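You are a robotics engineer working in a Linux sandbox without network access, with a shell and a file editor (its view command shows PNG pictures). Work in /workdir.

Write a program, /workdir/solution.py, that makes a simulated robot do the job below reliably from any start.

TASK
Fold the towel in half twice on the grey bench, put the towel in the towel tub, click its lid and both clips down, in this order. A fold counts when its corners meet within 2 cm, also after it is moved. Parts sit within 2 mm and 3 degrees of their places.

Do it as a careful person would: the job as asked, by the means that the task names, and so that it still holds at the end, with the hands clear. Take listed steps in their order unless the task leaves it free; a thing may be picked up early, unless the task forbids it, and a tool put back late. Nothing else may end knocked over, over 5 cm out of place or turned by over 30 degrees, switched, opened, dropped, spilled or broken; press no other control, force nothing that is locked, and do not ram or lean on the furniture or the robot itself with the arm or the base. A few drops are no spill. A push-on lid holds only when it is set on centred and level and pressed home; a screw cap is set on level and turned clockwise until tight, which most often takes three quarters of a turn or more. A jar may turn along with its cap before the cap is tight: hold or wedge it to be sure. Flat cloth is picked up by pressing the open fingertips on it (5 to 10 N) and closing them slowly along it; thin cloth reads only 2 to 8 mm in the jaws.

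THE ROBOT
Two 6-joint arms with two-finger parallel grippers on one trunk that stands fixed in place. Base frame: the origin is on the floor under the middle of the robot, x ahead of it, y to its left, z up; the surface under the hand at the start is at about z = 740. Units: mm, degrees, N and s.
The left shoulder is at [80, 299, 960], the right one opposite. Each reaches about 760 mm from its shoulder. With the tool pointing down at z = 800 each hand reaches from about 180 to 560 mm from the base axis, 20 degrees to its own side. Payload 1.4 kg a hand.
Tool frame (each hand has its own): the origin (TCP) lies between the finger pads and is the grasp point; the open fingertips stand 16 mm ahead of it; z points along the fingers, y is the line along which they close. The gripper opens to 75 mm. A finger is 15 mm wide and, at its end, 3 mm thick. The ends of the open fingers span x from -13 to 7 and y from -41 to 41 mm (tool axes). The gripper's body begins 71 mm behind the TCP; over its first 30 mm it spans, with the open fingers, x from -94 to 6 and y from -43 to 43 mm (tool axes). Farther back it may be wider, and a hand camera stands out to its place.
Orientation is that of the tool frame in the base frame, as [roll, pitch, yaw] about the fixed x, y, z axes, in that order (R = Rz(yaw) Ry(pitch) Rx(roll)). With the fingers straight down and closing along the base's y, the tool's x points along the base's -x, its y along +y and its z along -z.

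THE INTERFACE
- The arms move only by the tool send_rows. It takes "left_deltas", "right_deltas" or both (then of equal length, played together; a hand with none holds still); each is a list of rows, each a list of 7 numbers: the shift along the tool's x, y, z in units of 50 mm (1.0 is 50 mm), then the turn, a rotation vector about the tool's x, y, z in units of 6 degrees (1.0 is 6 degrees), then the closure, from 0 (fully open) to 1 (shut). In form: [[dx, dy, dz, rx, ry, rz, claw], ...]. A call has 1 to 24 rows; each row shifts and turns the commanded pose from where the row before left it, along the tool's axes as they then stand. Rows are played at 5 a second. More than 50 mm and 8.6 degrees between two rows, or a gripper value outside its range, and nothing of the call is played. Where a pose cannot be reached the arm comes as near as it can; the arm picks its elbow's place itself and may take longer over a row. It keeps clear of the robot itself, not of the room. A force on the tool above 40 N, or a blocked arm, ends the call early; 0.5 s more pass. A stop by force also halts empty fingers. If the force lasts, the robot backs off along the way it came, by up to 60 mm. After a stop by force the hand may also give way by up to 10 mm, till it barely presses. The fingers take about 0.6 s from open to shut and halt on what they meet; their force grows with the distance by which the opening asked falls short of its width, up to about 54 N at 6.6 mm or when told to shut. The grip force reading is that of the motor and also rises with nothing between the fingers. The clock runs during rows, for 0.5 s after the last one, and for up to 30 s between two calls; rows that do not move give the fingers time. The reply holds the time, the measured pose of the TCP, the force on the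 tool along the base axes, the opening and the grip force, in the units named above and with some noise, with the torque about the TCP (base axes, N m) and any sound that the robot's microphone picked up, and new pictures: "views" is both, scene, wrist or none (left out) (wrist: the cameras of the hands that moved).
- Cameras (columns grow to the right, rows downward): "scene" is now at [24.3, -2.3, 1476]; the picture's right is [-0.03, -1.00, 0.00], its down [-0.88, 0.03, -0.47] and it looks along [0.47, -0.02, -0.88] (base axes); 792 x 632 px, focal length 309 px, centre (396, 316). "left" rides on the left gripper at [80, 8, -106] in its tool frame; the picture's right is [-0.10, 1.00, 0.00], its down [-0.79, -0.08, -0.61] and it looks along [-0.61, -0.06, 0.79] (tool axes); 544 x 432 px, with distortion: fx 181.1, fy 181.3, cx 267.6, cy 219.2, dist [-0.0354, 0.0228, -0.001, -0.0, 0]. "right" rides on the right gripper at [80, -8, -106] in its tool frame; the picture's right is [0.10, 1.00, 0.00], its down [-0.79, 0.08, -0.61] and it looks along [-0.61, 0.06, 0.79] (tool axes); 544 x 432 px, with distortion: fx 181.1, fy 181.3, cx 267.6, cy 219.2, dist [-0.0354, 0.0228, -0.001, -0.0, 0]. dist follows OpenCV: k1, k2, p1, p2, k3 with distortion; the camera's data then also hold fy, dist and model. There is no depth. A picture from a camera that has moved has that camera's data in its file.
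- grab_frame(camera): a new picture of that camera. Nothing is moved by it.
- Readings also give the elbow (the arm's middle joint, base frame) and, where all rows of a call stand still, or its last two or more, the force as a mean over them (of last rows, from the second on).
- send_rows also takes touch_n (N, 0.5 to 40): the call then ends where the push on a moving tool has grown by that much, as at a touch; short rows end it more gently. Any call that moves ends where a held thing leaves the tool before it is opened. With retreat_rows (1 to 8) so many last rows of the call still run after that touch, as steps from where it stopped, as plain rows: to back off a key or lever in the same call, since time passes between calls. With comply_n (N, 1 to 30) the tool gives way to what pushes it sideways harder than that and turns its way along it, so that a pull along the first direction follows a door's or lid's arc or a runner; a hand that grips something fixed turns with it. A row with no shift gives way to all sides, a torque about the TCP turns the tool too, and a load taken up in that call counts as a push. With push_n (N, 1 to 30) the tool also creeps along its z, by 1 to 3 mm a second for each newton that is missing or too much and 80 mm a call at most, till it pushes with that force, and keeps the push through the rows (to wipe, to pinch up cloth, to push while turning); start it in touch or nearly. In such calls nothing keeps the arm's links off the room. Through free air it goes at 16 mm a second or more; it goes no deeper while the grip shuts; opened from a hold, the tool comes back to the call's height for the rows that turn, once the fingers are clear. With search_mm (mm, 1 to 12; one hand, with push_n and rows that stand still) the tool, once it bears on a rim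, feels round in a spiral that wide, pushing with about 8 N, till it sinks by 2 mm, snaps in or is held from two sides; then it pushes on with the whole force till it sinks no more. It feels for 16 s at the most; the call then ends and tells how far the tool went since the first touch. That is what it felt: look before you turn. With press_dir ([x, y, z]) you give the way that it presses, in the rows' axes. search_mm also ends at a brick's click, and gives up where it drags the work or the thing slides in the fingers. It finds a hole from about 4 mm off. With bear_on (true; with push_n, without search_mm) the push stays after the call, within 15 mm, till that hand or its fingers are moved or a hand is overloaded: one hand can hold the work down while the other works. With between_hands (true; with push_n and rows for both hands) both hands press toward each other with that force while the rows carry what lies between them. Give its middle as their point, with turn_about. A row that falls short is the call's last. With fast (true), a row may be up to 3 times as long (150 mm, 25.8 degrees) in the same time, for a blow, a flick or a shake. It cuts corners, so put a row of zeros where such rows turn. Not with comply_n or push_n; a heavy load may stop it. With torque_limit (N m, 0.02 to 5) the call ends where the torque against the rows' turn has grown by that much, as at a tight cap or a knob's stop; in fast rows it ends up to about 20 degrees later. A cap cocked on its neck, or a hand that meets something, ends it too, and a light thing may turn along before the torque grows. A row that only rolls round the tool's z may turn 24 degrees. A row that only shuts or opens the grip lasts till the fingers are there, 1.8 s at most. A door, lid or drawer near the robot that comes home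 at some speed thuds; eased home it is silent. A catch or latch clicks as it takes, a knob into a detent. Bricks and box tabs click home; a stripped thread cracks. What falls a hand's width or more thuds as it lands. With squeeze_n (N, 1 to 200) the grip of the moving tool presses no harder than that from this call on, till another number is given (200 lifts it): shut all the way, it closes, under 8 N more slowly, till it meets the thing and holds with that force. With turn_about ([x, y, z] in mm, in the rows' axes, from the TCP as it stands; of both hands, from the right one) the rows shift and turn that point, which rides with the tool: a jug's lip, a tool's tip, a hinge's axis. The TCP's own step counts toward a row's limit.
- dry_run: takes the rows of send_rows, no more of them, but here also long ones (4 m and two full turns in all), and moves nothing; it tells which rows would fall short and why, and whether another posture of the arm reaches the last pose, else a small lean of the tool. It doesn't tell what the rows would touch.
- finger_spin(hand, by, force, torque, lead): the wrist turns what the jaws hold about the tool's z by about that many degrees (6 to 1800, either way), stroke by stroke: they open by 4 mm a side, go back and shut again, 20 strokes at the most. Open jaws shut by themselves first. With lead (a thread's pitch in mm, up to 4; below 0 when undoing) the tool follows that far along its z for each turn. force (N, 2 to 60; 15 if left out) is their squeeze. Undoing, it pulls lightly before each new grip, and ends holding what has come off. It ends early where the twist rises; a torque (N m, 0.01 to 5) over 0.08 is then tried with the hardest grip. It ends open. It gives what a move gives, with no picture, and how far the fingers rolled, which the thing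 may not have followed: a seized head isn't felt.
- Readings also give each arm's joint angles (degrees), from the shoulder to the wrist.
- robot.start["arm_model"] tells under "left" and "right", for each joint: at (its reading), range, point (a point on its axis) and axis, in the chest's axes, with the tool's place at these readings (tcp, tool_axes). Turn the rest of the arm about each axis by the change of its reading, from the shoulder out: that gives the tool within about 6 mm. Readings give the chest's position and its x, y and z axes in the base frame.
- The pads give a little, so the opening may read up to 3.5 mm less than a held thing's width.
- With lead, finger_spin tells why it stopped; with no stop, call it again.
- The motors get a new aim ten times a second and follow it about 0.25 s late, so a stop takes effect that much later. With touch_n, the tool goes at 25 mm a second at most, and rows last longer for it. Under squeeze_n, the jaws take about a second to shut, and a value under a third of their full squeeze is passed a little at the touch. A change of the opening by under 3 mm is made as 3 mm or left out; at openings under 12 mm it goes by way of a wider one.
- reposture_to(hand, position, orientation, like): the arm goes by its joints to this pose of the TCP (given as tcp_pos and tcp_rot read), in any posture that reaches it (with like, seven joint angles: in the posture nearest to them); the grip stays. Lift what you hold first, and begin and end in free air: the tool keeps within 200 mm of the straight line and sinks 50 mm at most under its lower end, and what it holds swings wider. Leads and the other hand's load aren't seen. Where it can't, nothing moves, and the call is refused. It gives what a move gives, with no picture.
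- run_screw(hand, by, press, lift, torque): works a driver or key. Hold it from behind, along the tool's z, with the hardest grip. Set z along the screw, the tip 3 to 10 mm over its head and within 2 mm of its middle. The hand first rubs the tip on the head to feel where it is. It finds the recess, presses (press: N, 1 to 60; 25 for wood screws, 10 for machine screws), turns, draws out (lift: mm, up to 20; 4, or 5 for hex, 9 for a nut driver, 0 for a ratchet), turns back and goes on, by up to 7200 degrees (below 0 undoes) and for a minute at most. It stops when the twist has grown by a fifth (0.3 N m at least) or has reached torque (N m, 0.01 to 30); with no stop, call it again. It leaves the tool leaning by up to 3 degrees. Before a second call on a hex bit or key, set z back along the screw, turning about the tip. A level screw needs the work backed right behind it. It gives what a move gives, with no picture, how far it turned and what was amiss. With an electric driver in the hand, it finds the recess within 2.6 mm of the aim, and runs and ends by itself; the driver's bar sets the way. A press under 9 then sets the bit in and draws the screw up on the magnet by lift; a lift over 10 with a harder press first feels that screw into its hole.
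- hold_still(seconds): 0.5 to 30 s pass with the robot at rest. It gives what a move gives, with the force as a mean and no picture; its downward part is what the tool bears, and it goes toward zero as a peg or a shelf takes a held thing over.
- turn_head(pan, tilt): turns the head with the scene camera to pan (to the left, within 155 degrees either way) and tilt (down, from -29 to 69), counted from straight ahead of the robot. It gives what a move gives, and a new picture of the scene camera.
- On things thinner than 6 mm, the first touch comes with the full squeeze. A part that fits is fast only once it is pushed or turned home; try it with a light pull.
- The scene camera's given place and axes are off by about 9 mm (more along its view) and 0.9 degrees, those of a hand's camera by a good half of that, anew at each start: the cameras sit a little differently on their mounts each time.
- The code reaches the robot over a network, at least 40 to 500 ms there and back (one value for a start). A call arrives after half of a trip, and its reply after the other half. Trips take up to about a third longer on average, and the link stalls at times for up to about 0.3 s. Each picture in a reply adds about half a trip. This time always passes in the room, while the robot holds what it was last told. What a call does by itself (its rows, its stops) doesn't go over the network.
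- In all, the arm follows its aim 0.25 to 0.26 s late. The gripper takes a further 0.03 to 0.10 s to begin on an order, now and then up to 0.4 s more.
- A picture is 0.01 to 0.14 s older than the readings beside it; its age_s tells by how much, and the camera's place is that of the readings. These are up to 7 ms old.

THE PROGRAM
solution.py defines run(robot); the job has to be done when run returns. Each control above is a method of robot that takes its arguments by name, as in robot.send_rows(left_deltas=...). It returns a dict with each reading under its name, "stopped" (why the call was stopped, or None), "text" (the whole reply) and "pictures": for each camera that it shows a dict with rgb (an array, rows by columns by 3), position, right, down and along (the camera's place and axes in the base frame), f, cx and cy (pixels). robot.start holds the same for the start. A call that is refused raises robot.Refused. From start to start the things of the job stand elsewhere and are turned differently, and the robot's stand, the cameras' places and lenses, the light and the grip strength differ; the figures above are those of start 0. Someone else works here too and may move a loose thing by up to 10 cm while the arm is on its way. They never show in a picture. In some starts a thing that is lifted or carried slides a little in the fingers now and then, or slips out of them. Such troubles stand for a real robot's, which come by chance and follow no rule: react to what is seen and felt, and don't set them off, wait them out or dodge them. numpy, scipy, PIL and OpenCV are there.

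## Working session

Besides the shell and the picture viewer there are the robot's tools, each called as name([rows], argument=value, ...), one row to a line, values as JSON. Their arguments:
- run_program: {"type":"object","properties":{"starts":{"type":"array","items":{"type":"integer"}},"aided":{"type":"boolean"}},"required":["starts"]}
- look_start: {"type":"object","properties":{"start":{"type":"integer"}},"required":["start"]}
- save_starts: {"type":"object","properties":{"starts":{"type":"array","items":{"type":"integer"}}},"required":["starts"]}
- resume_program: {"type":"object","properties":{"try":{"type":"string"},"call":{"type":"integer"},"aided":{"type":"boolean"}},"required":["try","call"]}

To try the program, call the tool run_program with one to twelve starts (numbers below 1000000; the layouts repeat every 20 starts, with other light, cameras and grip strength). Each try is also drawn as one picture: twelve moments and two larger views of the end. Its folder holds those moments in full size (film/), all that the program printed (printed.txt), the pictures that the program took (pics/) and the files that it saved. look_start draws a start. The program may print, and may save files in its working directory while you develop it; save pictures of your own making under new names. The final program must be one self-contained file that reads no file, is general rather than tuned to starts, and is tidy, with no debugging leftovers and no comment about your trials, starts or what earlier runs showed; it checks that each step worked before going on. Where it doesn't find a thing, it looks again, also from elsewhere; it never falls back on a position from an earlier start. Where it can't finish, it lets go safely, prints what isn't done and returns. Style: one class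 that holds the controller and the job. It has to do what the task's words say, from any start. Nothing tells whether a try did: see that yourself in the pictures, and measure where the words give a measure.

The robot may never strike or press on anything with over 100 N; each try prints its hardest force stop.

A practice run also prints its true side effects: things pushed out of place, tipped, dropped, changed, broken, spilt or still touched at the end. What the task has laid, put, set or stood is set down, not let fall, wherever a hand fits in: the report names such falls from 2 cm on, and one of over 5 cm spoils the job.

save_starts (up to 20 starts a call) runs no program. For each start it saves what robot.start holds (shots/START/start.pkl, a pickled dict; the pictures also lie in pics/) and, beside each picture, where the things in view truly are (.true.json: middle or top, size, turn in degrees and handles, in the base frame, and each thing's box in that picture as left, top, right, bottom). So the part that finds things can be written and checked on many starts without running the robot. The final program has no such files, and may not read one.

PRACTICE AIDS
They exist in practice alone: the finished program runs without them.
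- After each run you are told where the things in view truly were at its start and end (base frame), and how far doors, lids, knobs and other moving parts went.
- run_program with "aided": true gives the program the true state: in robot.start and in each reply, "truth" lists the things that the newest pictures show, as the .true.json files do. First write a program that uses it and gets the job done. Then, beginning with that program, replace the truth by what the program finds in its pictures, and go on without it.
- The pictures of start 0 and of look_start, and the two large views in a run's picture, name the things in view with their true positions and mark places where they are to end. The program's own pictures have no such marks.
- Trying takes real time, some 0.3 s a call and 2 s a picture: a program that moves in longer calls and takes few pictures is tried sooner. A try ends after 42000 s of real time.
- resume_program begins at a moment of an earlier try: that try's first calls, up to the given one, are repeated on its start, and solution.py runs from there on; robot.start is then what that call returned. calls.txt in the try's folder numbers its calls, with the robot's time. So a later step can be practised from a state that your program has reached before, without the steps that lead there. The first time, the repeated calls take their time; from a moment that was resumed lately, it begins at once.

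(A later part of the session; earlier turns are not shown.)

```bash
cd /workdir/dev; wc -l core.py job.py ../solution.py; cat job.py
```

```text
   585 core.py
   636 job.py
  1295 ../solution.py
  2516 total

    # ---- Finding things ----

    def find_lid(self, view, height=0.0):
        outlines = self.outlines(view, "blue", height + 10)
        if not outlines or not 0.6 < area(outlines[0]) / (LID_SIZE[0] * LID_SIZE[1]) < 1.4:
            return False
        centre, _, yaw = cv2.minAreaRect(np.float32(outlines[0][:, :2]))
        cam, yellow = self.camera(view), tint(view["image"], "yellow").clip(0, 1)
        clips = np.array([(side * x, y, 0) for side in (-1, 1) for x in range(110, 155, 4) for y in (-20, 0, 20)])
        yaw = max((yaw, yaw + 90), key=lambda a: sample(
            yellow, project(cam, clips @ turned(Z * a).T + over(centre, height + 12))).sum())
        self.suppose("lid", (*centre, height, 0, 0, yaw))
        return self.refine(view, ("lid",), (4, 2, 2))

    def find_closed_lid(self, view):
        return self.find_lid(view, SEAT)

    def find_tub(self, view):
        """Find the white tub by its thin pale rim, with a darker wall below it."""
        cell, half = 2.5, 64
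        grey = cv2.GaussianBlur(view["image"].min(2), (0, 0), 0.6)
        palest = np.clip((grey / cv2.dilate(grey + 1, np.ones((11, 11))) - 0.8) / 0.12, 0, 1) * (grey > 90)
        thin = np.clip(grey - cv2.GaussianBlur(grey, (0, 0), 1.6), 0, 8) * palest
        grid = np.stack(np.broadcast_arrays(*np.ogrid[150:1000:cell, -450:750:cell], BENCH + TUB_HEIGHT), -1)
        rim, wall = project(self.camera(view), [grid, grid - Z * 20])
        darker = 1 - sample(grey, wall) / (sample(grey, rim) + 1)
        plan = np.float32(sample(thin, rim) * np.clip(0.5 + 10 * darker, 0, 1))
        best, place = 1.2, None
        for yaw in np.arange(-45, 135, 2.0):
            ring = (rounded_rectangle(*TUB_RIM)[0] @ turned(Z * yaw).T)[:, 1::-1] / cell + half
            shape = cv2.polylines(np.zeros((2 * half + 1,) * 2, np.uint8), [np.int32(ring * 16)], True, 255, 1, cv2.LINE_AA, 4)
            shape = shape.astype(np.float32) / float(shape.sum())
            _, score, _, (j, i) = cv2.minMaxLoc(cv2.filter2D(plan, -1, shape - cv2.GaussianBlur(shape, (0, 0), 3)))
            if score > best:
                best, place = score, np.r_[grid[i, j, :2], yaw]
        if place is None:
            return False
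        self.suppose("tub", place)
        return self.refine(view, ("tub",), (3, 2, 1.5), 0.45)

    def find_towel(self, view):
        """Keep the towel's outline in this picture, also as a landmark for the hands' cameras."""
        found = patches(view, "green")
        if not found:
            return False
        outline = ndimage.gaussian_filter1d(found[0].astype(float), 3, axis=0, mode="wrap")
        chosen = np.linspace(1, len(outline) - 2, 90).astype(int)
        normals = unit(outline[chosen + 1] - outline[chosen - 1])[:, ::-1] * [-1, 1]
        pixels, good = colour_edges(view, outline[chosen], normals, 2, "green")
        self.tracing = view, pixels[good], normals[good]
        return good.sum() > 10

    def look_for(self, *things):
        """Find these things with the head's camera, turning the head where one is not seen."""
        ahead = np.array(self.robot.start["head pan, tilt"], float)
        for k, turn in enumerate(((0, 0), (20, -8), (-20, -8), (0, 6), (0, -16))):
            if k:
                pan, tilt = np.clip(ahead + turn, (-150, 0), (150, 68)).tolist()
                self.reply = self.robot.turn_head(pan=pan, tilt=tilt)
            view = self.view("scene")
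            things = [name for name in things if not getattr(self, "find_" + name)(view)]
            if not things:
                return
        raise RuntimeError("cannot find the " + " or the ".join(things))

    def find_bench_end(self, view, near):
        """Find the bench's right end, to the right of a point on its top, as the line where the picture turns dark."""
        cam, offsets = self.camera(view), np.arange(-10, 180.0)
        shade = np.log(cv2.GaussianBlur(view["image"].min(2), (0, 0), 0.7) + 10)
        best, bench = 0.05, None
        for yaw in np.arange(-10, 10.1, 0.25):
            grid = near + np.linspace(-140, 140, 29)[:, None, None] * toward(yaw) + offsets[:, None] * toward(yaw - 90)
            drop = -ndimage.gaussian_filter1d(sample(shade, project(cam, grid)), 1.2, axis=1, order=1)
            (offset,), (strength,) = peak(np.sort(drop, 0)[:20].mean(0, keepdims=True), offsets, 3)
            if strength > best:
                beyond = max(0, (cam["p"] - near) @ toward(yaw - 90) - offset)
                side_face = beyond * BENCH_THICKNESS / (cam["p"][2] - BENCH)
                best, bench = strength, (near + toward(yaw - 90) * (offset - side_face), yaw)
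        self.bench = bench or self.bench
        return self.bench is not None

    def spot(self, x, inset, height=0.0):
        """The point so far ahead of the robot and so far in from the bench's right end."""
        end, yaw = self.bench
        return over(end + toward(yaw) * (x - end[0]) + toward(yaw + 90) * inset, height)

    def place_of(self, points):
        """The reverse of spot."""
        end, yaw = self.bench
        return (points - end) @ turned(Z * yaw) + X * end[0]

    def near_limit(self):
        """How near to the robot the fingertips may work; the bench reaches at least as near as the lid does."""
        return max(NEAREST, self.homes["lid"][0][0] - LID_SIZE[1] / 2)

    def lid_outline(self):
        """The places on the bench of the corners of the lid and of its open clips."""
        lid, R = self.lid_pose()
        corners = [(a * x, b * y, 0) for a in (-1, 1) for b in (-1, 1) for x, y in (CLIP_END, np.array(LID_SIZE[:2]) / 2)]
        return self.place_of(corners @ R.T + lid)

    def see_towel(self, view, height=2.0):
        """All of the towel's outline that a picture shows; the fingertips' place where it shows none."""
        return np.concatenate(self.outlines(view, "green", height) or [[over(view["p"], height)]])

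    def see_side(self, view, height=2.0):
        """The two corners of the towel on the camera's side of a hand, first the one toward the hand's y."""
        return corners_of(self.see_towel(view, height), heading(self.pose(view["name"])[1][:, 0]))[1:3]

    def survey(self):
        """Find everything, and learn how the cameras and the arms are off from seeing it three ways."""
        first_views = [self.view(hand, self.robot.start["pictures"][hand]) for hand in HANDS]
        self.park(*HANDS)
        self.look_for("lid", "tub", "towel")
        for view in first_views:
            self.refine(view, ("lid", "towel"), (40, 25, 15, 8, 4, 2), 0.1)
        self.homes = dict(lid=self.lid_pose(), tub=self.tub_pose())

    # ---- The towel ----

    def press(self, **points):
        """Press the open fingertips on the cloth at these points."""
        self.move(15, **{hand: [dict(force=NO_FORCE), dict(p=over(self.aim[hand]["p"], 13)), dict(p=p + Z * 12),
                                dict(p=p + Z * 5), dict(p=p), dict(force=-Z * PINCH_FORCE)] for hand, p in points.items()})

    def pinch(self, *hands):
        """Close the pressing fingertips in small steps, and from rest at the last, so that the cloth is not jerked."""
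        widest = self.aim[hands[0]]["opening"]
        steps = np.linspace(widest, 0, int(widest / 3.3), endpoint=False)[1:]
        self.move(**{hand: [dict(p=self.aim[hand]["p"] + Z * 0.6 * (1 - k % 2), opening=opening)
                            for k, opening in enumerate([*steps, steps[-1], steps[-1], 0])] for hand in hands})

    def pinch_place(self, hand):
        """Where on the towel's midline this hand pinches, and the midline's heading from there."""
        middle = self.sides[hand].mean(0)
        inward = heading(np.mean(list(self.sides.values()), (0, 1)) - middle)
        return over(middle + toward(inward) * PINCH_INSET, 1), inward

    def hover(self, **rolls):
        """Bring these hands over their sides of the towel, so rolled. Gives their views."""
        goals = {}
        for hand, roll in rolls.items():
            p, inward = self.pinch_place(hand)
            goals[hand] = dict(self.waypoint(hand, p + Z * 50, inward + PINCH_SKEW, 0, roll), opening=PINCH_OPENING)
        self.travel(**goals)
        return {hand: self.view(hand) for hand in rolls}

    def see_sides(self, **rolls):
        self.sides.update({hand: self.see_side(view) for hand, view in self.hover(**rolls).items()})

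    def approach_towel(self):
        """Bring the hands over the open towel, set their cameras by its outline, and find the bench's end."""
        for _ in range(3):
            corners = corners_of(self.see_towel(self.tracing[0]), 0)
            self.sides = {"right": corners[:2], "left": corners[2:]}
            if area(corners) > 0.75 * TOWEL[0] * TOWEL[1]:
                views = self.hover(left=0, right=0)
                if all(self.refine(view, ("towel",), (25, 15, 8, 4, 2), 0.15) for view in views.values()):
                    self.sides = {hand: self.see_side(view) for hand, view in views.items()}
                    if self.find_bench_end(views["right"], over(self.sides["right"].mean(0), 0)):
                        return
            self.park(*HANDS)
            self.look_for("towel")
        raise RuntimeError("the towel does not lie open near the bench's end")

    def slack(self, hand):
        """How much of the towel's side lies in wrinkles."""
        return TOWEL[0] - np.linalg.norm(np.subtract(*self.sides[hand]))

    def drag_towel(self, hand, p, shift):
        """Drag the open towel under the fingertips from p by this shift, while the other hand makes room."""
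        place, inward = self.pinch_place(hand)
        above = place + Z * 70
        R = self.attitude(hand, [above, p + Z * 70, p + shift + Z * 30], inward + 90 * SIDE[hand])
        paths = {other: dict(p=self.aim[other]["p"] + (-30, 140 * SIDE[other], 60)) for other in HANDS}
        paths[hand] = [dict(p=above, R=R, opening=FULL_OPENING), dict(p=p + Z * 70)]
        self.move(40, 8, hold=1, **paths)
        self.move(12, **{hand: [dict(p=p + Z * 10), dict(p=p), dict(force=-Z * 3), dict(force=unit(shift) * 2.5 - Z * 3),
                                dict(p=p + shift), dict(force=NO_FORCE), dict(p=p + shift + Z * 30)]})
        self.move(40, **{hand: dict(p=above)})

    def draw_near(self):
        """Drag the towel by its near hem where it lies too far off."""
        near, far = np.mean([self.sides["right"], self.sides["left"][::-1]], 0)
        p = over(near + unit(far - near) * 25, 1)
        stroke = min((near[0] + far[0]) / 2 - TOWEL_REACH, p[0] - self.near_limit())
        if stroke > 30:
            self.drag_towel("right", p - Y * 20, -X * stroke)
            self.sides = {hand: side - X * (stroke - 12) for hand, side in self.sides.items()}
            self.see_sides(left=0, right=0)

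    def can_drag(self, hand, p):
        """Whether the hand reaches this point on the bench, with the arm clear of the robot's trunk."""
        swing = heading(p - self.arms[hand]["points"][0])
        return p[0] > NEAREST - 5 and abs(swing) < 58 and self.reaches(hand, p + Z * 70, facing(0, 40))

    def smooth(self, side):
        """Draw the wrinkles out of one side of the towel by dragging its far or its near hem outward."""
        (middle, inward), slack = self.pinch_place(side), self.slack(side)
        ahead, middle = toward(inward + 90 * SIDE[side]), middle + toward(inward) * 70
        for hand in sorted(HANDS, key=lambda hand: hand != side):
            for outward in (ahead, -ahead) if middle[0] < TOWEL_REACH + 20 else (-ahead, ahead):
                p, shift = middle + outward * ((TOWEL[0] - slack) / 2 - 25), outward * min(slack + 18, 50)
                if self.can_drag(hand, p + shift):
                    self.drag_towel(hand, p, shift)
                    self.sides[side] += outward * 20
                    return
        raise RuntimeError(f"cannot reach the hems to smooth the towel's {side} side")

    def see_pinch(self, hand):
        """How long the towel's side is, how far along the hand's y the fingertips' place on it lies, and how deep
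        a notch it has there."""
        (tip, R), view = self.pose(hand), self.view(hand)
        height = tip[2] - BENCH - 1
        corners = self.sides[hand] = self.see_side(view, height)
        along, outward, outline = unit(corners[0] - corners[1]), heading(R[:, 0]), self.see_towel(view, height)
        margin = np.fmin.reduce([extent(outline, tip + along * k, outward, 4)[1] for k in range(-20, 21, 2)])
        middle = corners.mean(0) - tip
        return TOWEL[0] - self.slack(hand), middle @ along - 0.8, middle @ toward(outward) - margin

    def press_midline(self):
        """Press the fingertips on the towel's midline, and set them down anew where they are seen to be off it."""
        points = {hand: self.pinch_place(hand)[0] for hand in HANDS}
        for _ in range(4):
            if points:
                self.press(**points)
                seen = {hand: self.see_pinch(hand) for hand in points}
                points = {hand: over(points[hand] + self.aim[hand]["R"][:, 1] * np.clip(off, -20, 20), 1)
                          for hand, (length, off, _) in seen.items() if abs(off) > 1.2 and abs(length - TOWEL[0]) < 35}

    def pinch_midline(self):
        """Pinch up the towel half way along its left and its right side, in pleats that run straight to the hem.

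        A hand that gathers too much of one half has dragged it with the lower fingertip: it is rolled the other way."""
        rolls = dict.fromkeys(HANDS, 0.0)
        for attempt in range(8):
            for _ in range(3):
                side = max(HANDS, key=self.slack)
                if self.slack(side) > 9:
                    self.smooth(side)
                    self.see_sides(**rolls)
            self.press_midline()
            self.pinch(*HANDS)
            neat = True
            for hand in HANDS:
                shortest = TOWEL[0] - self.slack(hand) - PINCH_OPENING - 3
                length, off, notch = self.see_pinch(hand)
                if self.opening(hand) < PLEAT or length < shortest or abs(off) > 4 or notch > 13 + attempt:
                    rolls[hand], neat = rolls[hand] / 2 - 1.5 * np.sign(off), False
            if neat:
                return
            self.release(*HANDS, opening=55, lift=50)
            self.see_sides(**rolls)
        raise RuntimeError("cannot pinch up the middle of the towel")

    def first_fold(self):
        """Lift the towel by its midline, so that its halves hang together, and lay it down as a strip."""
        self.approach_towel()
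        self.draw_near()
        self.pinch_midline()
        tips = {hand: self.place_of(self.pose(hand)[0]) for hand in HANDS}
        insets = {"right": PINCH_INSET + 4 - OVERHANG}
        insets["left"] = insets["right"] + np.linalg.norm(tips["left"] - tips["right"])
        start = self.near_limit()

        def at(hand, x, height, inset=None):
< truncated lines 273-357 >
... hold=1)
        outline = self.place_of(self.see_towel(self.view("right")))
        middle, turn, size = box_round(outline[outline[:, 1] > outline[:, 1].max() - 80])
        left = toward(turn + 90)
        goal = middle + toward(turn) * ahead + left * (size[1] / 2 - depth - LAYER_CREEP)

        def way(*places):
            return self.hem_way(*[(*(goal + left * along)[:2], height, roll) for along, height, roll in places], turn=turn)

        self.carry_hems(way((-95, 135, -15), (-45, 90, -28), (-14, 42, -30), (-5, 24, -26), (0, 13, -20)), hold=1)
        self.move(16, right=[dict(opening=16), dict(opening=30), {}, *way((8, 30, -20), (14, 60, -20))])
        self.layers, self.hems = 4, (goal + left * depth, turn + 180)

    def turn_packet(self):
        """Turn the twice folded towel half round, so that its hems come to the bench's end."""
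        for _ in range(4):
            middle, turn = self.see_folded(), self.hems[1]
            if abs(turn) < 15:
                return
            self.slide_folded(middle, (middle[0], PACKET_LENGTH / 2 - OVERHANG), 10 + turn / 2, 10 - turn / 2)
            self.hems = np.array([middle[0], -OVERHANG, 0]), 0
        raise RuntimeError("cannot turn the folded towel")

    def take_packet(self):
        """Take up the twice folded towel by its hems, and let it hang."""
        x, (_, depth) = self.take_hems()
        self.drape = PACKET_LENGTH - depth
        self.carry_hems(self.hem_way((x, 22, 80, 25), (x, 90, 155, 0), (x, 120, self.drape + 30, 0), (x, 90, self.drape + 85, 0)))

    def lay_packet(self):
        """Set the hanging towel's fold down at one end of the tub and draw the rest down toward the other."""

        def at(along, height, roll=0):
            rim, R = self.tub_pose()
            yaw = wrapped(heading(R[:, 1]) - 45, 180) + 45
            p = over(rim + toward(yaw - 90) * along + toward(yaw) * (HEM_GRIP[4] - 5), height)
            choices = [facing(yaw, self.hem_tilt, -angle) for angle in np.arange(roll, 50, 5)]
            return dict(p=p, R=next((R for R in choices if self.reaches("right", p, R)), choices[0]))

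        drape, end, aside = self.drape, 105 - self.drape, self.aim["right"]
        self.move(22, 6, hold=2, right=at(55, drape + 85))
        if not self.refine(self.view("scene"), ("tub",), (3, 2, 1.5), 0.35):
            self.move(22, 6, right=aside)
            self.look_for("tub")
            self.move(22, 6, hold=2, right=at(55, drape + 85))
        self.carry_hems([at(65, drape + 42), at(102, drape + 22), at(100, drape + 10), at(42, drape - 28, 15),
                         at(end + 40, 80, 36), at(end + 11, 40, 36), at(end + 4, 24, 28), at(end, 13, 20)], 14)
        self.move(12, right=[dict(opening=16), dict(opening=30), {}, at(end - 8, 30, 20), at(end - 14, 60, 20), at(end - 14, 100, 20)])

    # ---- The tub ----

    def take_tub(self):
        """Grip the tub's left wall."""

        def at_wall(height, inward=0):
            rim, R = self.tub_pose()
            yaw = wrapped(heading(R[:, 0]), 90)
            half = np.abs(toward(yaw + 90) @ R[:, :2]) @ TUB_RIM[:2] / 2
            p = rim + toward(yaw + 90) * half - toward(yaw) * 30 - Z * 24
            return dict(p=p + Z * height - toward(yaw + 90) * inward, R=self.attitude("left", [p, p + Z * 100], yaw, 15))

        for _ in range(4):
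            self.travel(left=dict(at_wall(100, 60), opening=45))
            if self.refine(self.view("left"), ("tub",), (14, 8, 4, 2), 0.35):
                self.move(20, hold=1, left=[at_wall(50), at_wall(10), at_wall(0), {}, dict(opening=0)])
                if EMPTY < self.opening("left") < 10:
                    return
            self.release("left")
            self.park("left")
            self.look_for("tub", "lid")
        raise RuntimeError("cannot grip the tub")

    def fetch_tub(self):
        """Slide the held tub round the lid to where both hands reach it."""
        (rim, R), (tip, hand_R), taken = self.tub_pose(), self.pose("left"), self.lid_outline()
        turn = turned(Z * wrapped(self.bench[1] - heading(R[:, 0]), 90))
        half = np.abs(turned(Z * -self.bench[1]) @ turn @ R)[:2, :2] @ (CLIP_PIVOT[0], TUB_RIM[1] / 2 + 2)
        x, inset, _ = self.place_of(rim)
        lane = max(x - 8, min(x + 8, taken[:, 0].max() + half[0] + 8))
        goal = (max(380, self.homes["lid"][0][0] + 10),
                max(half[1] + 10, min(taken[:, 1].min() - half[1] - 20, self.place_of(Y * -60)[1])))
        self.move(18, 4, hold=1, left=[dict(p=self.spot(*place, TUB_HEIGHT) + turn @ (tip - rim), R=turn @ hand_R)
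                                       for place in ((lane, inset - 50), (lane, goal[1]), goal)])
        new_tip, new_R = self.pose("left")
        turn = turned(Z * turn_of(new_R @ hand_R.T)[2])
        self.suppose("tub", (*(new_tip + turn @ (rim - tip))[:2], heading(turn @ R[:, 0])), (8, 8, 4))
        self.release("left", opening=30, lift=100)
        seen = self.refine(self.view("left"), ("tub",), (18, 10, 4, 2), 0.3)
        self.park("left")
        if not (seen and self.refine(self.view("scene"), ("tub",), (3, 2, 1.5), 0.35)):
            self.look_for("tub")

    def pack(self):
        """Put the folded towel in the tub."""
        self.turn_packet()
        self.slide_to_edge()
        self.look_for("tub", "lid")
        self.take_tub()
        self.take_packet()
        self.fetch_tub()
        self.lay_packet()
        self.park("right")
        view = self.view("scene")
        self.suppose("tub", self.state[self.slots["tub"]], (6, 6, 3))
        if not self.refine(view, ("tub",), (4, 2, 1.5), 0.55):
            self.look_for("tub")
        rim, R = self.tub_pose()
        if not (np.abs((self.see_towel(view, 12) - rim) @ R)[:, :2] < np.array(TUB_RIM[:2]) / 2 + 8).all():
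            raise RuntimeError("the towel does not lie inside the tub")

    # ---- The lid ----

    def lid_turn(self, R):
        """The turn, mostly none or a quarter to the left, that brings the lid in line with these axes."""
        return wrapped(heading(R[:, 0]) - heading(self.lid_pose()[1][:, 0]) - 45, 180) + 45

    def take_handle(self, yaw, goal, goal_R):
        """Grip the lid's handle with the hand's heading nearest to yaw, tilted so that it can bring it to the goal."""
        there = self.attitude("left", [over(goal, SEAT + HANDLE_GRIP + 30)], yaw + self.lid_turn(goal_R), 20)
        tilt = np.degrees(np.arccos(-there[2, 2]))
        for height in (110, 0):
            lid, lid_R = self.lid_pose()
            quarters = round((yaw - heading(lid_R[:, 0])) / 90)
            p, R = lid + lid_R[:, 2] * HANDLE_GRIP, lid_R @ facing(90 * quarters, tilt)
            if height:
                self.travel(left=dict(p=p + Z * height, R=R, opening=FULL_OPENING if quarters % 2 else 45))
                if not self.refine(self.view("left"), ("lid",), (14, 8, 4, 2)):
                    return False
        self.move(20, left=[dict(p=p + Z * 35, R=R), dict(p=p + Z * 10), dict(p=p), {}, {}, dict(opening=0)])
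        tip, R = self.pose("left")
        self.grip = R.T @ (lid - tip), R.T @ lid_R
        if self.opening("left") > 10 and self.see_held_lid("left"):
            return np.linalg.norm(self.grip[0]) < HANDLE_GRIP + 8
        return False

    def see_held_lid(self, *cameras):
        """Measure how the lid sits in the hand."""
        tip, hand_R = self.pose("left")
        p, R = tip + hand_R @ self.grip[0], hand_R @ self.grip[1]
        yaw = heading(R[:, 0])
        self.suppose("lid", (*(p - Z * BENCH), *turn_of(R @ turned(-Z * yaw))[:2], yaw), (4, 4, 3, 2, 2, 2))
        shares = [self.refine(self.view(name), ("lid",), (4, 2, 2) if name == "scene" else (24, 14, 8, 4, 2), 0.15)
                  for name in cameras]
        p, R = self.lid_pose()
        self.grip, self.held = (hand_R.T @ (p - tip), hand_R.T @ R), (p, R, self.aim["left"])
        return any(shares)

    def carry_lid(self, p, R):
        """The waypoint that brings the held lid from where it was last seen to this pose."""
        lid, lid_R, aim = self.held
        return dict(p=p + R @ lid_R.T @ (aim["p"] - lid), R=R @ lid_R.T @ aim["R"])

    def set_lid(self):
        """Carry the held lid over the tub, centre it by sight, and press it on. True where it snapped home."""
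        rim, R = self.tub_pose()
        seat, (lid, lid_R) = over(rim, SEAT), self.lid_pose()
        R = turned(Z * (heading(lid_R[:, 0]) + self.lid_turn(R)))
        if not self.move(20, 6, hold=2, left=[self.carry_lid(over(lid, SEAT + 35), turned(Z * heading(lid_R[:, 0]))),
                                              self.carry_lid(seat + Z * 35, R), self.carry_lid(seat + Z * 25, R)]):
            return False
        for height in (17, 15):
            if not (self.see_held_lid("left", "scene") and self.move(8, hold=1, left=self.carry_lid(seat + Z * height, R))):
                return False
        self.heard = ""
        self.move(4, left=[self.carry_lid(seat, R), dict(force=-Z * 2)])
        for radius in (6, 12):
            if "snap" not in self.heard:
                self.move(left=[self.carry_lid(seat + toward(angle) * radius, R) for angle in range(0, 400, 40)]
                          + [self.carry_lid(seat, R)])
        for force in (12, 25):
            self.move(left=dict(force=-Z * force))
            if "snap" in self.heard:
                break
        self.move(left=dict(force=-Z))
        return self.see_held_lid("left", "scene") and "snap" in self.heard

    def put_lid_on(self):
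        for _ in range(6):
            rest = self.lid_pose()
            if self.take_handle(-90, *self.tub_pose()):
                if self.set_lid():
                    return
                if self.opening("left") > 10:
                    lid, R = self.lid_pose()
                    self.move(20, 6, left=[self.carry_lid(over(lid, SEAT + 35), R),
                                           self.carry_lid(over(rest[0], SEAT + 35), rest[1]), self.carry_lid(*rest)])
            self.release("left")
            self.park("left")
            self.look_for("lid", "tub")
        raise RuntimeError("the lid does not snap onto the tub")

    def slide_tub(self, yaw, *places):
        """Slide the closed tub by its handle through these places, turning it to yaw on the way to the first."""
        R = turned(Z * yaw)
        self.move(14, 5, hold=1, left=[self.carry_lid(over(place, SEAT), R) for place in places])
        self.see_held_lid("left")
        self.release("left", lift=110)

    def see_closed_lid(self, hand):
        x, y, *_, yaw = self.state[self.slots["lid"]]
        self.suppose("lid", (x, y, SEAT, 0, 0, yaw), (8, 8, 0.1, 0.05, 0.05, 4))
        return self.refine(self.view(hand), ("lid",), (20, 10, 4, 2))

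    def close_clip(self, hand, force):
        """Sweep the clip on this hand's side down with one fingertip, bear on the lid with the other, and squeeze.

        True where it clicked."""
        side, opening, lid = SIDE[hand], 58.0, self.lid_pose()[0]
        lookout = self.waypoint(hand, lid + Y * side * 40 + Z * 130, self.bench[1], 20)
        self.travel(**{hand: dict(lookout, opening=opening)})
        if not self.see_closed_lid(hand):
            self.park(hand)
            self.look_for("closed_lid")
            return False
        lid, R = self.lid_pose()
        yaw, roll = wrapped(heading(R[:, 0]) + 90, 180), -30.0 * side
        outward = toward(yaw + 90 * side)
        pivot = lid + outward * CLIP_PIVOT[0] + Z * CLIP_PIVOT[1] - facing(yaw, 0, roll)[:, 1] * side * opening / 2
        points = [pivot + outward * out + Z * up for out, up in ((22, 55), (22, 15), (22, -4), (18, -15), (11, -23))]
        self.heard = ""
        self.move(30, 8, **{hand: [dict(p=points[0] + Z * 20, R=self.attitude(hand, points, yaw, 10, roll)), dict(p=points[0])]})
        self.move(6, squeeze=200, **{hand: [dict(p=p) for p in points[1:]] + [dict(force=-Z * force)]})
        for squeeze in (8, 14, 20, 26):
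            if "click" not in self.heard:
                self.move(**{hand: [dict(opening=opening - squeeze, p=points[-1] + Z * 0.5 * (k % 2)) for k in range(3)]})
        self.move(30, 8, **{hand: [dict(opening=opening + 10), {}, dict(force=NO_FORCE), dict(p=points[0] + Z * 40)]})
        return "click" in self.heard

    def close_clips(self):
        """Bring the tub in front of the robot, with a clip to either side, and close them."""
        (lid, R), (x, y, _) = self.lid_pose(), self.homes["lid"][0]
        yaw = heading(R[:, 0])
        self.slide_tub(yaw + wrapped(self.bench[1] + 135 - yaw, 180) - 45, (max(410, x + 40), min(y - 50, 100)))
        self.see_closed_lid("left")
        for hand in HANDS:
            if not any(self.close_clip(hand, force) for force in (16, 20, 24, 28)):
                raise RuntimeError(f"the {hand} clip does not click down")
            self.park(hand)

    def return_tub(self):
        """Slide the closed tub back to where it stood, a finger's width short of the wall."""
        home, R = self.homes["tub"]
        home = home - toward(self.bench[1]) * 10
        for _ in range(3):
            if self.take_handle(-self.lid_turn(R), home, R):
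                lid, lid_R = self.lid_pose()
                self.slide_tub(heading(lid_R[:, 0]) + self.lid_turn(R), (home[0] - 70, lid[1]), (home[0] - 20, home[1]), home)
                return
            self.release("left")
            self.park("left")
            self.look_for("closed_lid")
        raise RuntimeError("cannot grip the lid's handle")

    # ---- The job ----

    def give_up(self):
        """Set down whatever is held, let go, and take the hands away."""
        for hand in HANDS:
            try:
                if self.aim[hand]["opening"] == 0 and self.opening(hand) > EMPTY:
                    tip = self.pose(hand)[0]
                    self.move(15, **{hand: dict(p=over(tip, min(tip[2] - BENCH, 30)), force=NO_FORCE)})
                self.release(hand)
                self.park(hand)
            except (RuntimeError, self.robot.Refused) as trouble:
                print(f"The {hand} hand could not be taken away: {trouble}")

    def run(self):
        steps = [("find the things", self.survey), ("fold the towel once", self.first_fold),
                 ("fold it again", self.second_fold), ("put it in the tub", self.pack),
                 ("click the lid on", self.put_lid_on), ("click both clips down", self.close_clips),
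                 ("slide the tub back", self.return_tub)]
        for k, (_, step) in enumerate(steps):
            try:
                step()
            except (RuntimeError, self.robot.Refused) as trouble:
                print(f"Stopped: {trouble}. Not done: {', '.join(name for name, _ in steps[k:])}.")
                self.give_up()
                return
        self.park(*HANDS)
        print("The towel lies folded in the tub, and the lid and both clips are down.")


def run(robot):
    TowelPacker(robot).run()
```

```bash
cd /workdir/dev; sed -n 270,360p job.py
```

```text
        self.move(20, hold=1, **{hand: [dict(force=NO_FORCE), at(hand, x, 90, inset), at(hand, x - 25, 150, inset),
                                        at(hand, start, 155)] for hand, (x, inset, _) in tips.items()})
        self.move(14, **{hand: [at(hand, start + x, height) for x, height in ((15, 133), (65, 108), (163, 10), (173, 8))]
                         for hand in HANDS})
        self.move(15, hold=1, **{hand: [dict(opening=30), {}, at(hand, start + 203, 14), at(hand, start + 203, 60)]
                                 for hand in HANDS})
        self.layers, self.hems = 2, (np.array([start + 110, -OVERHANG, 0]), 0)
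        self.park("left")
        self.see_folded()

    def see_folded(self):
        """Check the folded towel's size, and keep the place and turn of its hems. Gives the place of its middle."""
        hems, expected = self.hems
        x, inset, _ = hems + toward(expected + 90) * 50
        self.travel(right=dict(self.waypoint("right", self.spot(x + 25, inset, 110), self.bench[1]), opening=FULL_OPENING))
        middle, turn, size = box_round(self.place_of(self.see_towel(self.view("right"), 1.5 * self.layers)))
        turn = expected + 45 + wrapped(turn + 90 * (size[0] > size[1]) - expected - 45, 180)
        width, length = sorted(size)
        stagger = 0 if self.layers == 2 else length - PACKET_LENGTH
        self.hems = middle + toward(turn + 90) * (stagger - length / 2), turn
        droops = self.hems[0][1] < -10
        if abs(width - TOWEL[0] / 2) > 28 or not (0.6 if droops else 0.84) < length * self.layers / 2 / TOWEL[1] < 1.16:
            raise RuntimeError("the corners of the towel do not meet")
        return middle

    def slide_folded(self, start, end, first_yaw, last_yaw):
        """Slide the folded towel under the fingertips from one place to another, while the hand turns."""
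        start, end = (self.spot(*place[:2], 1.5 * self.layers) for place in (start, end))
        way = [dict(p=p, R=facing(self.bench[1] + yaw)) for p, yaw in zip(np.linspace(start, end, 3), np.linspace(first_yaw, last_yaw, 3))]
        drag = unit(end - start) * SLIDE_FORCE / 2 / (1 + abs(last_yaw - first_yaw) / 45)
        self.move(20, 8, right=[dict(way[0], p=start + Z * 50), dict(p=start + Z * 15)])
        self.move(8, right=[way[0], dict(force=-Z * SLIDE_FORCE), dict(force=drag - Z * SLIDE_FORCE), *way[1:], {},
                            dict(force=NO_FORCE), dict(p=end + Z * 24)])

    def slide_to_edge(self, overhang=OVERHANG):
        """Slide the folded towel until its hems, on average, stand out so far over the bench's end, and square to it."""
        for _ in range(3):
            hems, turn = self.hems
            if -5 < hems[1] + overhang < 3 and abs(turn) < 4:
                return
            behind = max(overhang, -hems[1]) + FULL_OPENING / 2 + 16
            self.slide_folded(hems + toward(turn + 90) * behind - X * 5, (hems[0] - 5, behind - overhang + 1), turn, 0)
            self.see_folded()

    def hem_way(self, *places, turn=0.0):
        """Waypoints for the hand that holds the hems, from places on the bench with a height and a roll each."""
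        return [self.waypoint("right", self.spot(x, inset, height), self.bench[1] + turn, self.hem_tilt, roll)
                for x, inset, height, roll in places]

    def take_hems(self):
        """Grip all layers by their faces where they overhang the bench, and lift them a little.

        Gives how far ahead the hand is, and where it holds, from the middle of the hems."""

        def holds_all():
            return THICKNESS[self.layers][0] < self.opening("right") < THICKNESS[self.layers][1]

        for more, height in ((0, 2), (4, 0), (8, -3), (0, 0)):
            self.slide_to_edge(OVERHANG + more)
            hems, turn = self.hems
            x, yaw = hems[0] + HEM_GRIP[self.layers], self.bench[1] + turn
            p, outside = self.spot(x, -5, height), self.spot(x, -37, height)
            R = self.attitude("right", [p, outside], yaw, 15, 55)
            self.move(35, 8, right=[dict(p=outside + Z * 60, R=R, opening=FULL_OPENING), dict(p=outside)])
            self.move(10, right=[dict(p=p - Z * 2), {}] + [dict(p=p - Z * opening / 30, opening=opening) for opening in (60, 48, 36, 24)])
            self.move(hold=4, squeeze=HEM_SQUEEZE, right=dict(opening=0))
            hold = (self.place_of(self.pose("right")[0]) - hems) @ turned(Z * turn)
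            self.hem_tilt = np.degrees(np.arcsin(R[:, 2] @ toward(yaw)))
            if holds_all() and self.move(18, right=self.hem_way((x, 0, 25, 50))) and holds_all():
                return x, hold[:2]
            self.move(10, right=[dict(p=p + Z * 4, R=R), dict(opening=30), {}, dict(p=outside)])
            self.see_folded()
        raise RuntimeError("cannot grip all layers of the folded towel")

    def carry_hems(self, way, step=16, hold=0):
        if self.opening("right") < EMPTY or not self.move(step, hold=hold, right=way):
            raise RuntimeError("the towel slipped from the fingers")

    def second_fold(self):
        """Lift the strip's right end, which draws its left end near, and lay the one on the other."""
        x, (ahead, depth) = self.take_hems()
        self.carry_hems(self.hem_way((x, 12, 80, 30), (x, 5, 160, 15), (x, 0, 200, 10), (x, 45, 165, 0)), hold=1)
        outline = self.place_of(self.see_towel(self.view("right")))
        middle, turn, size = box_round(outline[outline[:, 1] > outline[:, 1].max() - 80])
        left = toward(turn + 90)
        goal = middle + toward(turn) * ahead + left * (size[1] / 2 - depth - LAYER_CREEP)

        def way(*places):
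            return self.hem_way(*[(*(goal + left * along)[:2], height, roll) for along, height, roll in places], turn=turn)
```

```bash
cd /workdir/dev; sed -n 1,300p core.py
```

```text
"""Fold the towel twice, put it in its tub, and close the tub's lid and both clips."""
import re

import cv2
import numpy as np
from scipy import ndimage
from scipy.linalg import block_diag
from scipy.spatial.transform import Rotation

HANDS = ("left", "right")
SIDE = {"left": 1, "right": -1}
X, Y, Z = np.eye(3)
DOWN = np.diag([-1.0, 1.0, -1.0])
NO_FORCE = np.zeros(3)

# The robot. Lengths are in mm, angles in degrees, forces in N.
JOINTS = [0, 1, 3, 4, 5, 6]
STIFFNESS = np.array([80, 80, 80, 10, 10, 10]) * 1000 * np.pi / 180
LEAST_BEND = (-180, -180, 34, -180, 10, -180)
TIP = 16.0
FULL_OPENING = 75.0
EMPTY = 0.8
NEAREST = 295.0
CAMERA_MOUNT = {"left": (79.53, 7.81, -105.61), "right": (79.56, -7.79, -106.62)}
# Edges of the left gripper that its camera sees: the jaw they ride on, and their ends (tool frame, open).
GRIPPER_EDGES = np.array([
    (-1, 6.4, -44.4, -10.8, 6.4, -62.2, -54.0), (-1, -8.0, -37.4, 12.0, -53.7, -39.9, -39.5),
    (-1, 6.2, -40.4, 12.9, 6.2, -43.7, -5.5), (-1, -1.9, -62.2, -62.0, -36.4, -62.4, -61.8),
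    (1, 6.2, 43.0, -7.1, 6.0, 59.1, -45.8), (1, -4.9, 37.3, 15.6, -45.5, 39.3, -30.1),
    (1, 6.1, 40.8, 11.7, 6.1, 44.4, -8.8), (1, 4.7, 61.7, -50.8, 4.2, 62.2, -64.6),
    (1, 6.9, 24.9, -64.0, 6.8, 6.5, -64.0), (0, -0.7, -17.9, -70.4, -0.9, 0.0, -70.4),
    (0, -22.7, -36.9, -85.7, -44.8, -36.9, -85.7), (0, -28.5, 36.8, -85.8, -70.0, 37.0, -85.6)])

# The things of the job.
BENCH = 740.0
BENCH_THICKNESS = 29.0
TOWEL = (295.0, 358.0)
LID_SIZE = (234.0, 218.0, 16.0)
LID_PROFILE = ((0, 2), (0, 10), (1, 12), (3, 13))
HANDLE_GRIP = 21.0
CLIP_PIVOT = (119.0, 10.0)
CLIP_END = (154.0, 35.0)
SEAT = 49.0
TUB_RIM = (223.0, 207.0, 11.5)
TUB_WALL = 3.0
TUB_HEIGHT = 58.0

# How the towel is handled.
TOWEL_REACH = 410.0
PINCH_INSET = 39.0
PINCH_OPENING = 39.0
PINCH_SKEW = 10.0  # makes up for the way the towel's halves shear apart as they hang
PINCH_FORCE = 8.0
PLEAT = 1.5
SLIDE_FORCE = 4.0
PACKET_LENGTH = 175.0
OVERHANG = 18.0
HEM_SQUEEZE = 8
LAYER_CREEP = 4.0  # the upper half is laid so much short, as it creeps out when the towel is laid in the tub
# By the number of layers: how far ahead of their middle the hems are gripped, and what the jaws may then read.
HEM_GRIP = {2: -10.0, 4: 17.0}
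THICKNESS = {2: (2.4, 5.0), 4: (3.85, 7.5)}

# What is estimated from the pictures, with how far each figure may be off before any is seen.
ARM_DOUBT = (1.0, 1.5, 2.0, 2.0, 1.5, 2.5, 0.5, 0.5, 0.5, 0.5)
DOUBTS = {"scene": (10, 10, 14, 1, 1, 1), "left": ARM_DOUBT, "right": ARM_DOUBT,
          "lid": (40, 40, 0.1, 0.05, 0.05, 8), "tub": (40, 40, 8)}
JOINT_PLAY = 0.2


def unit(v):
    v = np.asarray(v, float)
    return v / (np.linalg.norm(v, axis=-1, keepdims=True) + 1e-12)


def turned(vector):
    """The rotation matrix of a rotation vector in degrees."""
    return cv2.Rodrigues(np.radians(np.asarray(vector, float)))[0]


def turn_of(matrix):
    """The rotation vector, in degrees, of a rotation matrix."""
    return np.degrees(Rotation.from_matrix(matrix).as_rotvec())


def heading(v):
    return np.degrees(np.arctan2(v[1], v[0]))


def toward(angle):
    return np.array([np.cos(np.radians(angle)), np.sin(np.radians(angle)), 0.0])


def wrapped(angle, period):
    return (angle + period / 2) % period - period / 2


def facing(yaw=0.0, tilt=0.0, roll=0.0):
    """Fingers down, swung forward by tilt and to the left by roll, with the whole hand turned by yaw."""
    return turned(Z * yaw) @ turned(X * roll) @ turned(Y * -tilt) @ DOWN


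def over(point, height):
    return np.array([point[0], point[1], BENCH + height])


def rounded_rectangle(length, width, radius, per_side=24):
    """Points round a rounded rectangle, and their outward normals."""
    points, normals = [], []
    for k in range(4):
        a, b = (length, width) if k % 2 == 0 else (width, length)
        quarter = turned(Z * 90 * k)
        for t in np.linspace(-1, 1, per_side):
            points.append(quarter @ [a / 2, t * (b / 2 - radius), 0])
            normals.append(quarter @ X)
        for angle in (18, 36, 54, 72):
            points.append(quarter @ ([a / 2 - radius, b / 2 - radius, 0] + radius * toward(angle)))
            normals.append(quarter @ toward(angle))
    return np.array(points), np.array(normals)


def project(cam, points):
    local = (np.asarray(points, float) - cam["p"]) @ cam["R"]
    depth = np.maximum(local[..., 2], 1.0)
    x, y = local[..., 0] / depth, local[..., 1] / depth
    k1, k2, p1, p2, _ = cam["D"]
    r = x * x + y * y
    gain = 1 + k1 * r + k2 * r * r
    u = x * gain + 2 * p1 * x * y + p2 * (r + 2 * x * x)
    v = y * gain + p1 * (r + 2 * y * y) + 2 * p2 * x * y
    return np.stack([u, v], -1) * np.diag(cam["K"])[:2] + cam["K"][:2, 2]


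def on_plane(cam, pixels, z):
    """Where the rays through these pixels meet the level plane at z."""
    flat = cv2.undistortPointsIter(np.asarray(pixels, float).reshape(-1, 1, 2), cam["K"], cam["D"],
                                   None, None, (3, 30, 1e-6)).reshape(-1, 2)
    rays = np.c_[flat, np.ones(len(flat))] @ cam["R"].T
    return cam["p"] + rays * ((z - cam["p"][2]) / np.minimum(rays[:, 2], -0.01))[:, None]


def sample(image, pixels):
    if image.ndim == 3:
        return np.stack([sample(image[..., k], pixels) for k in range(3)], -1)
    return ndimage.map_coordinates(image, [pixels[..., 1], pixels[..., 0]], order=1, mode="nearest")


def in_picture(cam, pixels, margin=4):
    size = np.array(cam["image"].shape[1::-1])
    return ((pixels > margin) & (pixels < size - 1 - margin)).all(-1)


def white_balanced(rgb):
    """The picture with its grey parts made neutral and brought to a brightness of about 128."""
    image = rgb.astype(np.float32)
    some = image[::3, ::3].reshape(-1, 3)
    level = some.mean(1)
    grey = some[(level > 60) & (some.max(1) < 250) & (np.ptp(some, axis=1) < 0.25 * level)]
    if len(grey) < 100:
        return image
    cast = np.median(grey / grey.mean(1, keepdims=True), 0)
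    return image / cast * np.float32(128 / np.median(grey))


def tint(colours, name):
    """How much of the named colour each pixel has; over 1 where it plainly has it."""
    r, g, b = np.moveaxis(colours + 4, -1, 0)
    if name == "green":
        return np.minimum((g / r - 1) / 0.2, (g / b - 1) / 0.1)
    if name == "blue":
        return np.minimum(np.minimum((b / r - 1) / 0.4, (b / g - 1) / 0.2), (b - r) / 18)
    return np.minimum(np.minimum((g / b - 1) / 0.4, (g / r - 0.6) / 0.08), r / g)


def patches(view, colour):
    """The pixels round each sizeable patch of this colour, anticlockwise, the largest patch first."""
    mask = (tint(cv2.GaussianBlur(view["image"], (0, 0), 0.8), colour) > 1).astype(np.uint8)
    mask = cv2.morphologyEx(mask, cv2.MORPH_OPEN, np.ones((3, 3), np.uint8))
    found = sorted(cv2.findContours(mask, cv2.RETR_EXTERNAL, cv2.CHAIN_APPROX_NONE)[0], key=cv2.contourArea)[::-1]
    return [patch[:, 0] for patch in found if cv2.contourArea(patch) > max(150, cv2.contourArea(found[0]) / 12)]


def area(outline):
    return cv2.contourArea(np.float32(outline[:, :2]))


def extent(outline, origin, yaw, lane):
    """How far an outline reaches from the origin, backward and forward along yaw, within a lane this wide."""
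    local = (outline - origin) @ turned(Z * yaw)
    inside = local[np.abs(local[:, 1]) < lane / 2, 0]
    return (inside.min(), inside.max()) if len(inside) else (np.nan, np.nan)


def corners_of(outline, yaw):
    """The near right, far right, far left and near left corner of an outline, looking along yaw."""
    return outline[(outline @ np.transpose([toward(yaw + a) for a in (-135, -45, 45, 135)])).argmax(0)]


def box_round(outline):
    """The middle, the turn, and the two sizes of the smallest rectangle round an outline."""
    turn = wrapped(cv2.minAreaRect(np.float32(outline[:, :2]))[2], 90)
    local = outline @ turned(Z * turn)
    return turned(Z * turn) @ (local.min(0) + local.max(0)) / 2, turn, np.ptp(local, axis=0)[:2]


def peak(strength, offsets, border):
    """The offset of each row's highest value, between samples, and that value (0 where it is no peak)."""
    j = strength[:, border:-border].argmax(1) + border
    before, top, after = (strength[np.arange(len(j)), j + k] for k in (-1, 0, 1))
    shift = np.clip(0.5 * (before - after) / (before - 2 * top + after - 1e-9), -1, 1)
    return offsets[j] + shift * (offsets[1] - offsets[0]), top * (top >= np.maximum(before, after))


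def across(cam, points, tangents):
    """The pixels of points on an outline that runs anticlockwise, and its outward normals in the picture."""
    pixels = project(cam, points)
    along = unit(project(cam, points + tangents) - pixels)
    return pixels, along[:, ::-1] * [-1, 1]


def colour_edges(cam, pixels, normals, reach, colour):
    """Where, along each normal, the colour gives way to the grey of bench, wall or tub."""
    offsets = np.arange(-reach - 3, reach + 3.1, 0.5)
    strips = sample(cam["image"], pixels[:, None] + normals[:, None] * offsets[:, None])
    chroma = strips @ {"blue": (-1, 0, 1), "green": (-0.6, 1, -0.4), "yellow": (0.5, 0.5, -1)}[colour]
    offset, strength = peak(-ndimage.gaussian_filter1d(chroma, 1.6, axis=1, order=1), offsets, 6)
    found = pixels + normals * offset[:, None]
    inner, outer = sample(cam["image"], found - 3 * normals), sample(cam["image"], found + 3.5 * normals)
    grey = (np.ptp(outer, axis=1) < 0.2 * outer.mean(1)) & (outer.mean(1) > 60)
    return found, (strength > 0) & (tint(inner, colour) > 1) & grey & in_picture(cam, found)


def pale_rims(cam, pixels, normals, reach, widths):
    """Where, along each normal, a pale line of about this width in pixels stands out.

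    Close by, one of its edges will do, since it merges with a brightly lit floor or bench behind it."""
    offsets = np.arange(-reach - 2, reach + 2.1, 0.5)
    grey = cv2.GaussianBlur(cam["image"].min(2), (0, 0), 0.6)

    def shades(offsets):
        return [sample(grey, pixels[:, None] + normals[:, None] * (offsets + k * (widths[:, None] / 2 + 1.5))[..., None])
                for k in (-1, 0, 1)]

    before, middle, after = shades(offsets)
    line, strength = peak(ndimage.gaussian_filter1d(middle - np.maximum(before, after), 1, axis=1), offsets, 4)
    merged = np.maximum(before, after) > 0.9 * np.median(middle.max(1))
    edge, slope = peak(np.abs(ndimage.gaussian_filter1d(middle, 1, axis=1, order=1)) * merged, offsets, 2)
    before, _, after = shades(edge[:, None])
    found = pixels + normals * np.where(strength > 4, line, edge + np.sign(after - before)[:, 0] * (widths / 2 + 0.2))[:, None]
    return found, ((strength > 4) | (slope > 3) & (reach < 5)) & (sample(grey, found) > 90) & in_picture(cam, found)


def robust_step(misses, x, active, prior, information, tolerance):
    """One linearised, outlier-proof least-squares step; gives the new x, its information, and the misses."""
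    r = misses(x)
    slopes = np.zeros((len(r), len(x)))
    for k in active:
        slopes[:, k] = (misses(x + 1e-3 * (np.arange(len(x)) == k)) - r) / 1e-3
    step = np.zeros(len(x))
    for width in tolerance * np.array([8, 4, 2, 1.5, 1, 1, 1]):
        weighted = slopes.T / (1 + ((r + slopes @ step) / width) ** 2) ** 2
        total = weighted @ slopes + information
        step = -np.linalg.solve(total, weighted @ r + information @ (x - prior))
    return x + step, total, r + slopes @ step


class TowelPacker:
    """The controller and the job. Poses are those of the fingertips, where they truly are."""

    def __init__(self, robot):
        self.robot = robot
        self.reply = robot.start
        chest = np.array(robot.start["chest position"], float)
        self.arms = {}
        for hand in HANDS:
            model = robot.start["arm_model"][hand]
            axes = turned(turn_of(np.array(model["tool_axes"]).T))
            self.arms[hand] = dict(
                at=np.array(model["at"])[JOINTS], range=np.array(model["range"])[JOINTS],
                points=np.array(model["point"])[JOINTS] + chest, axes=unit(model["axis"])[JOINTS],
                tip=model["tcp"] + chest + TIP * axes[:, 2], R=axes)
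        ends = np.cumsum([len(d) for d in DOUBTS.values()])
        self.slots = {name: np.arange(end - len(DOUBTS[name]), end) for name, end in zip(DOUBTS, ends)}
        self.state = np.zeros(ends[-1])
        self.covariance = np.diag(np.concatenate(list(DOUBTS.values())) ** 2.0)
        self.mounts, self.sent, self.aim = {}, {}, {}
        self.heard = ""
        self.tracing = self.bench = self.homes = self.grip = self.held = None
        self.sides, self.layers = {}, 1
        self.hems = self.hem_tilt = self.drape = None
        for hand in HANDS:
            self.take_over(hand, robot.start[hand + "_opening"])

    # ---- Kinematics ----

    def forward(self, hand, q):
        """The fingertips' pose at these joint angles, with each joint's point and axis."""
        arm = self.arms[hand]
        R, shift, points, axes = np.eye(3), np.zeros(3), [], []
        for point, axis, angle in zip(arm["points"], arm["axes"], q - arm["at"]):
```

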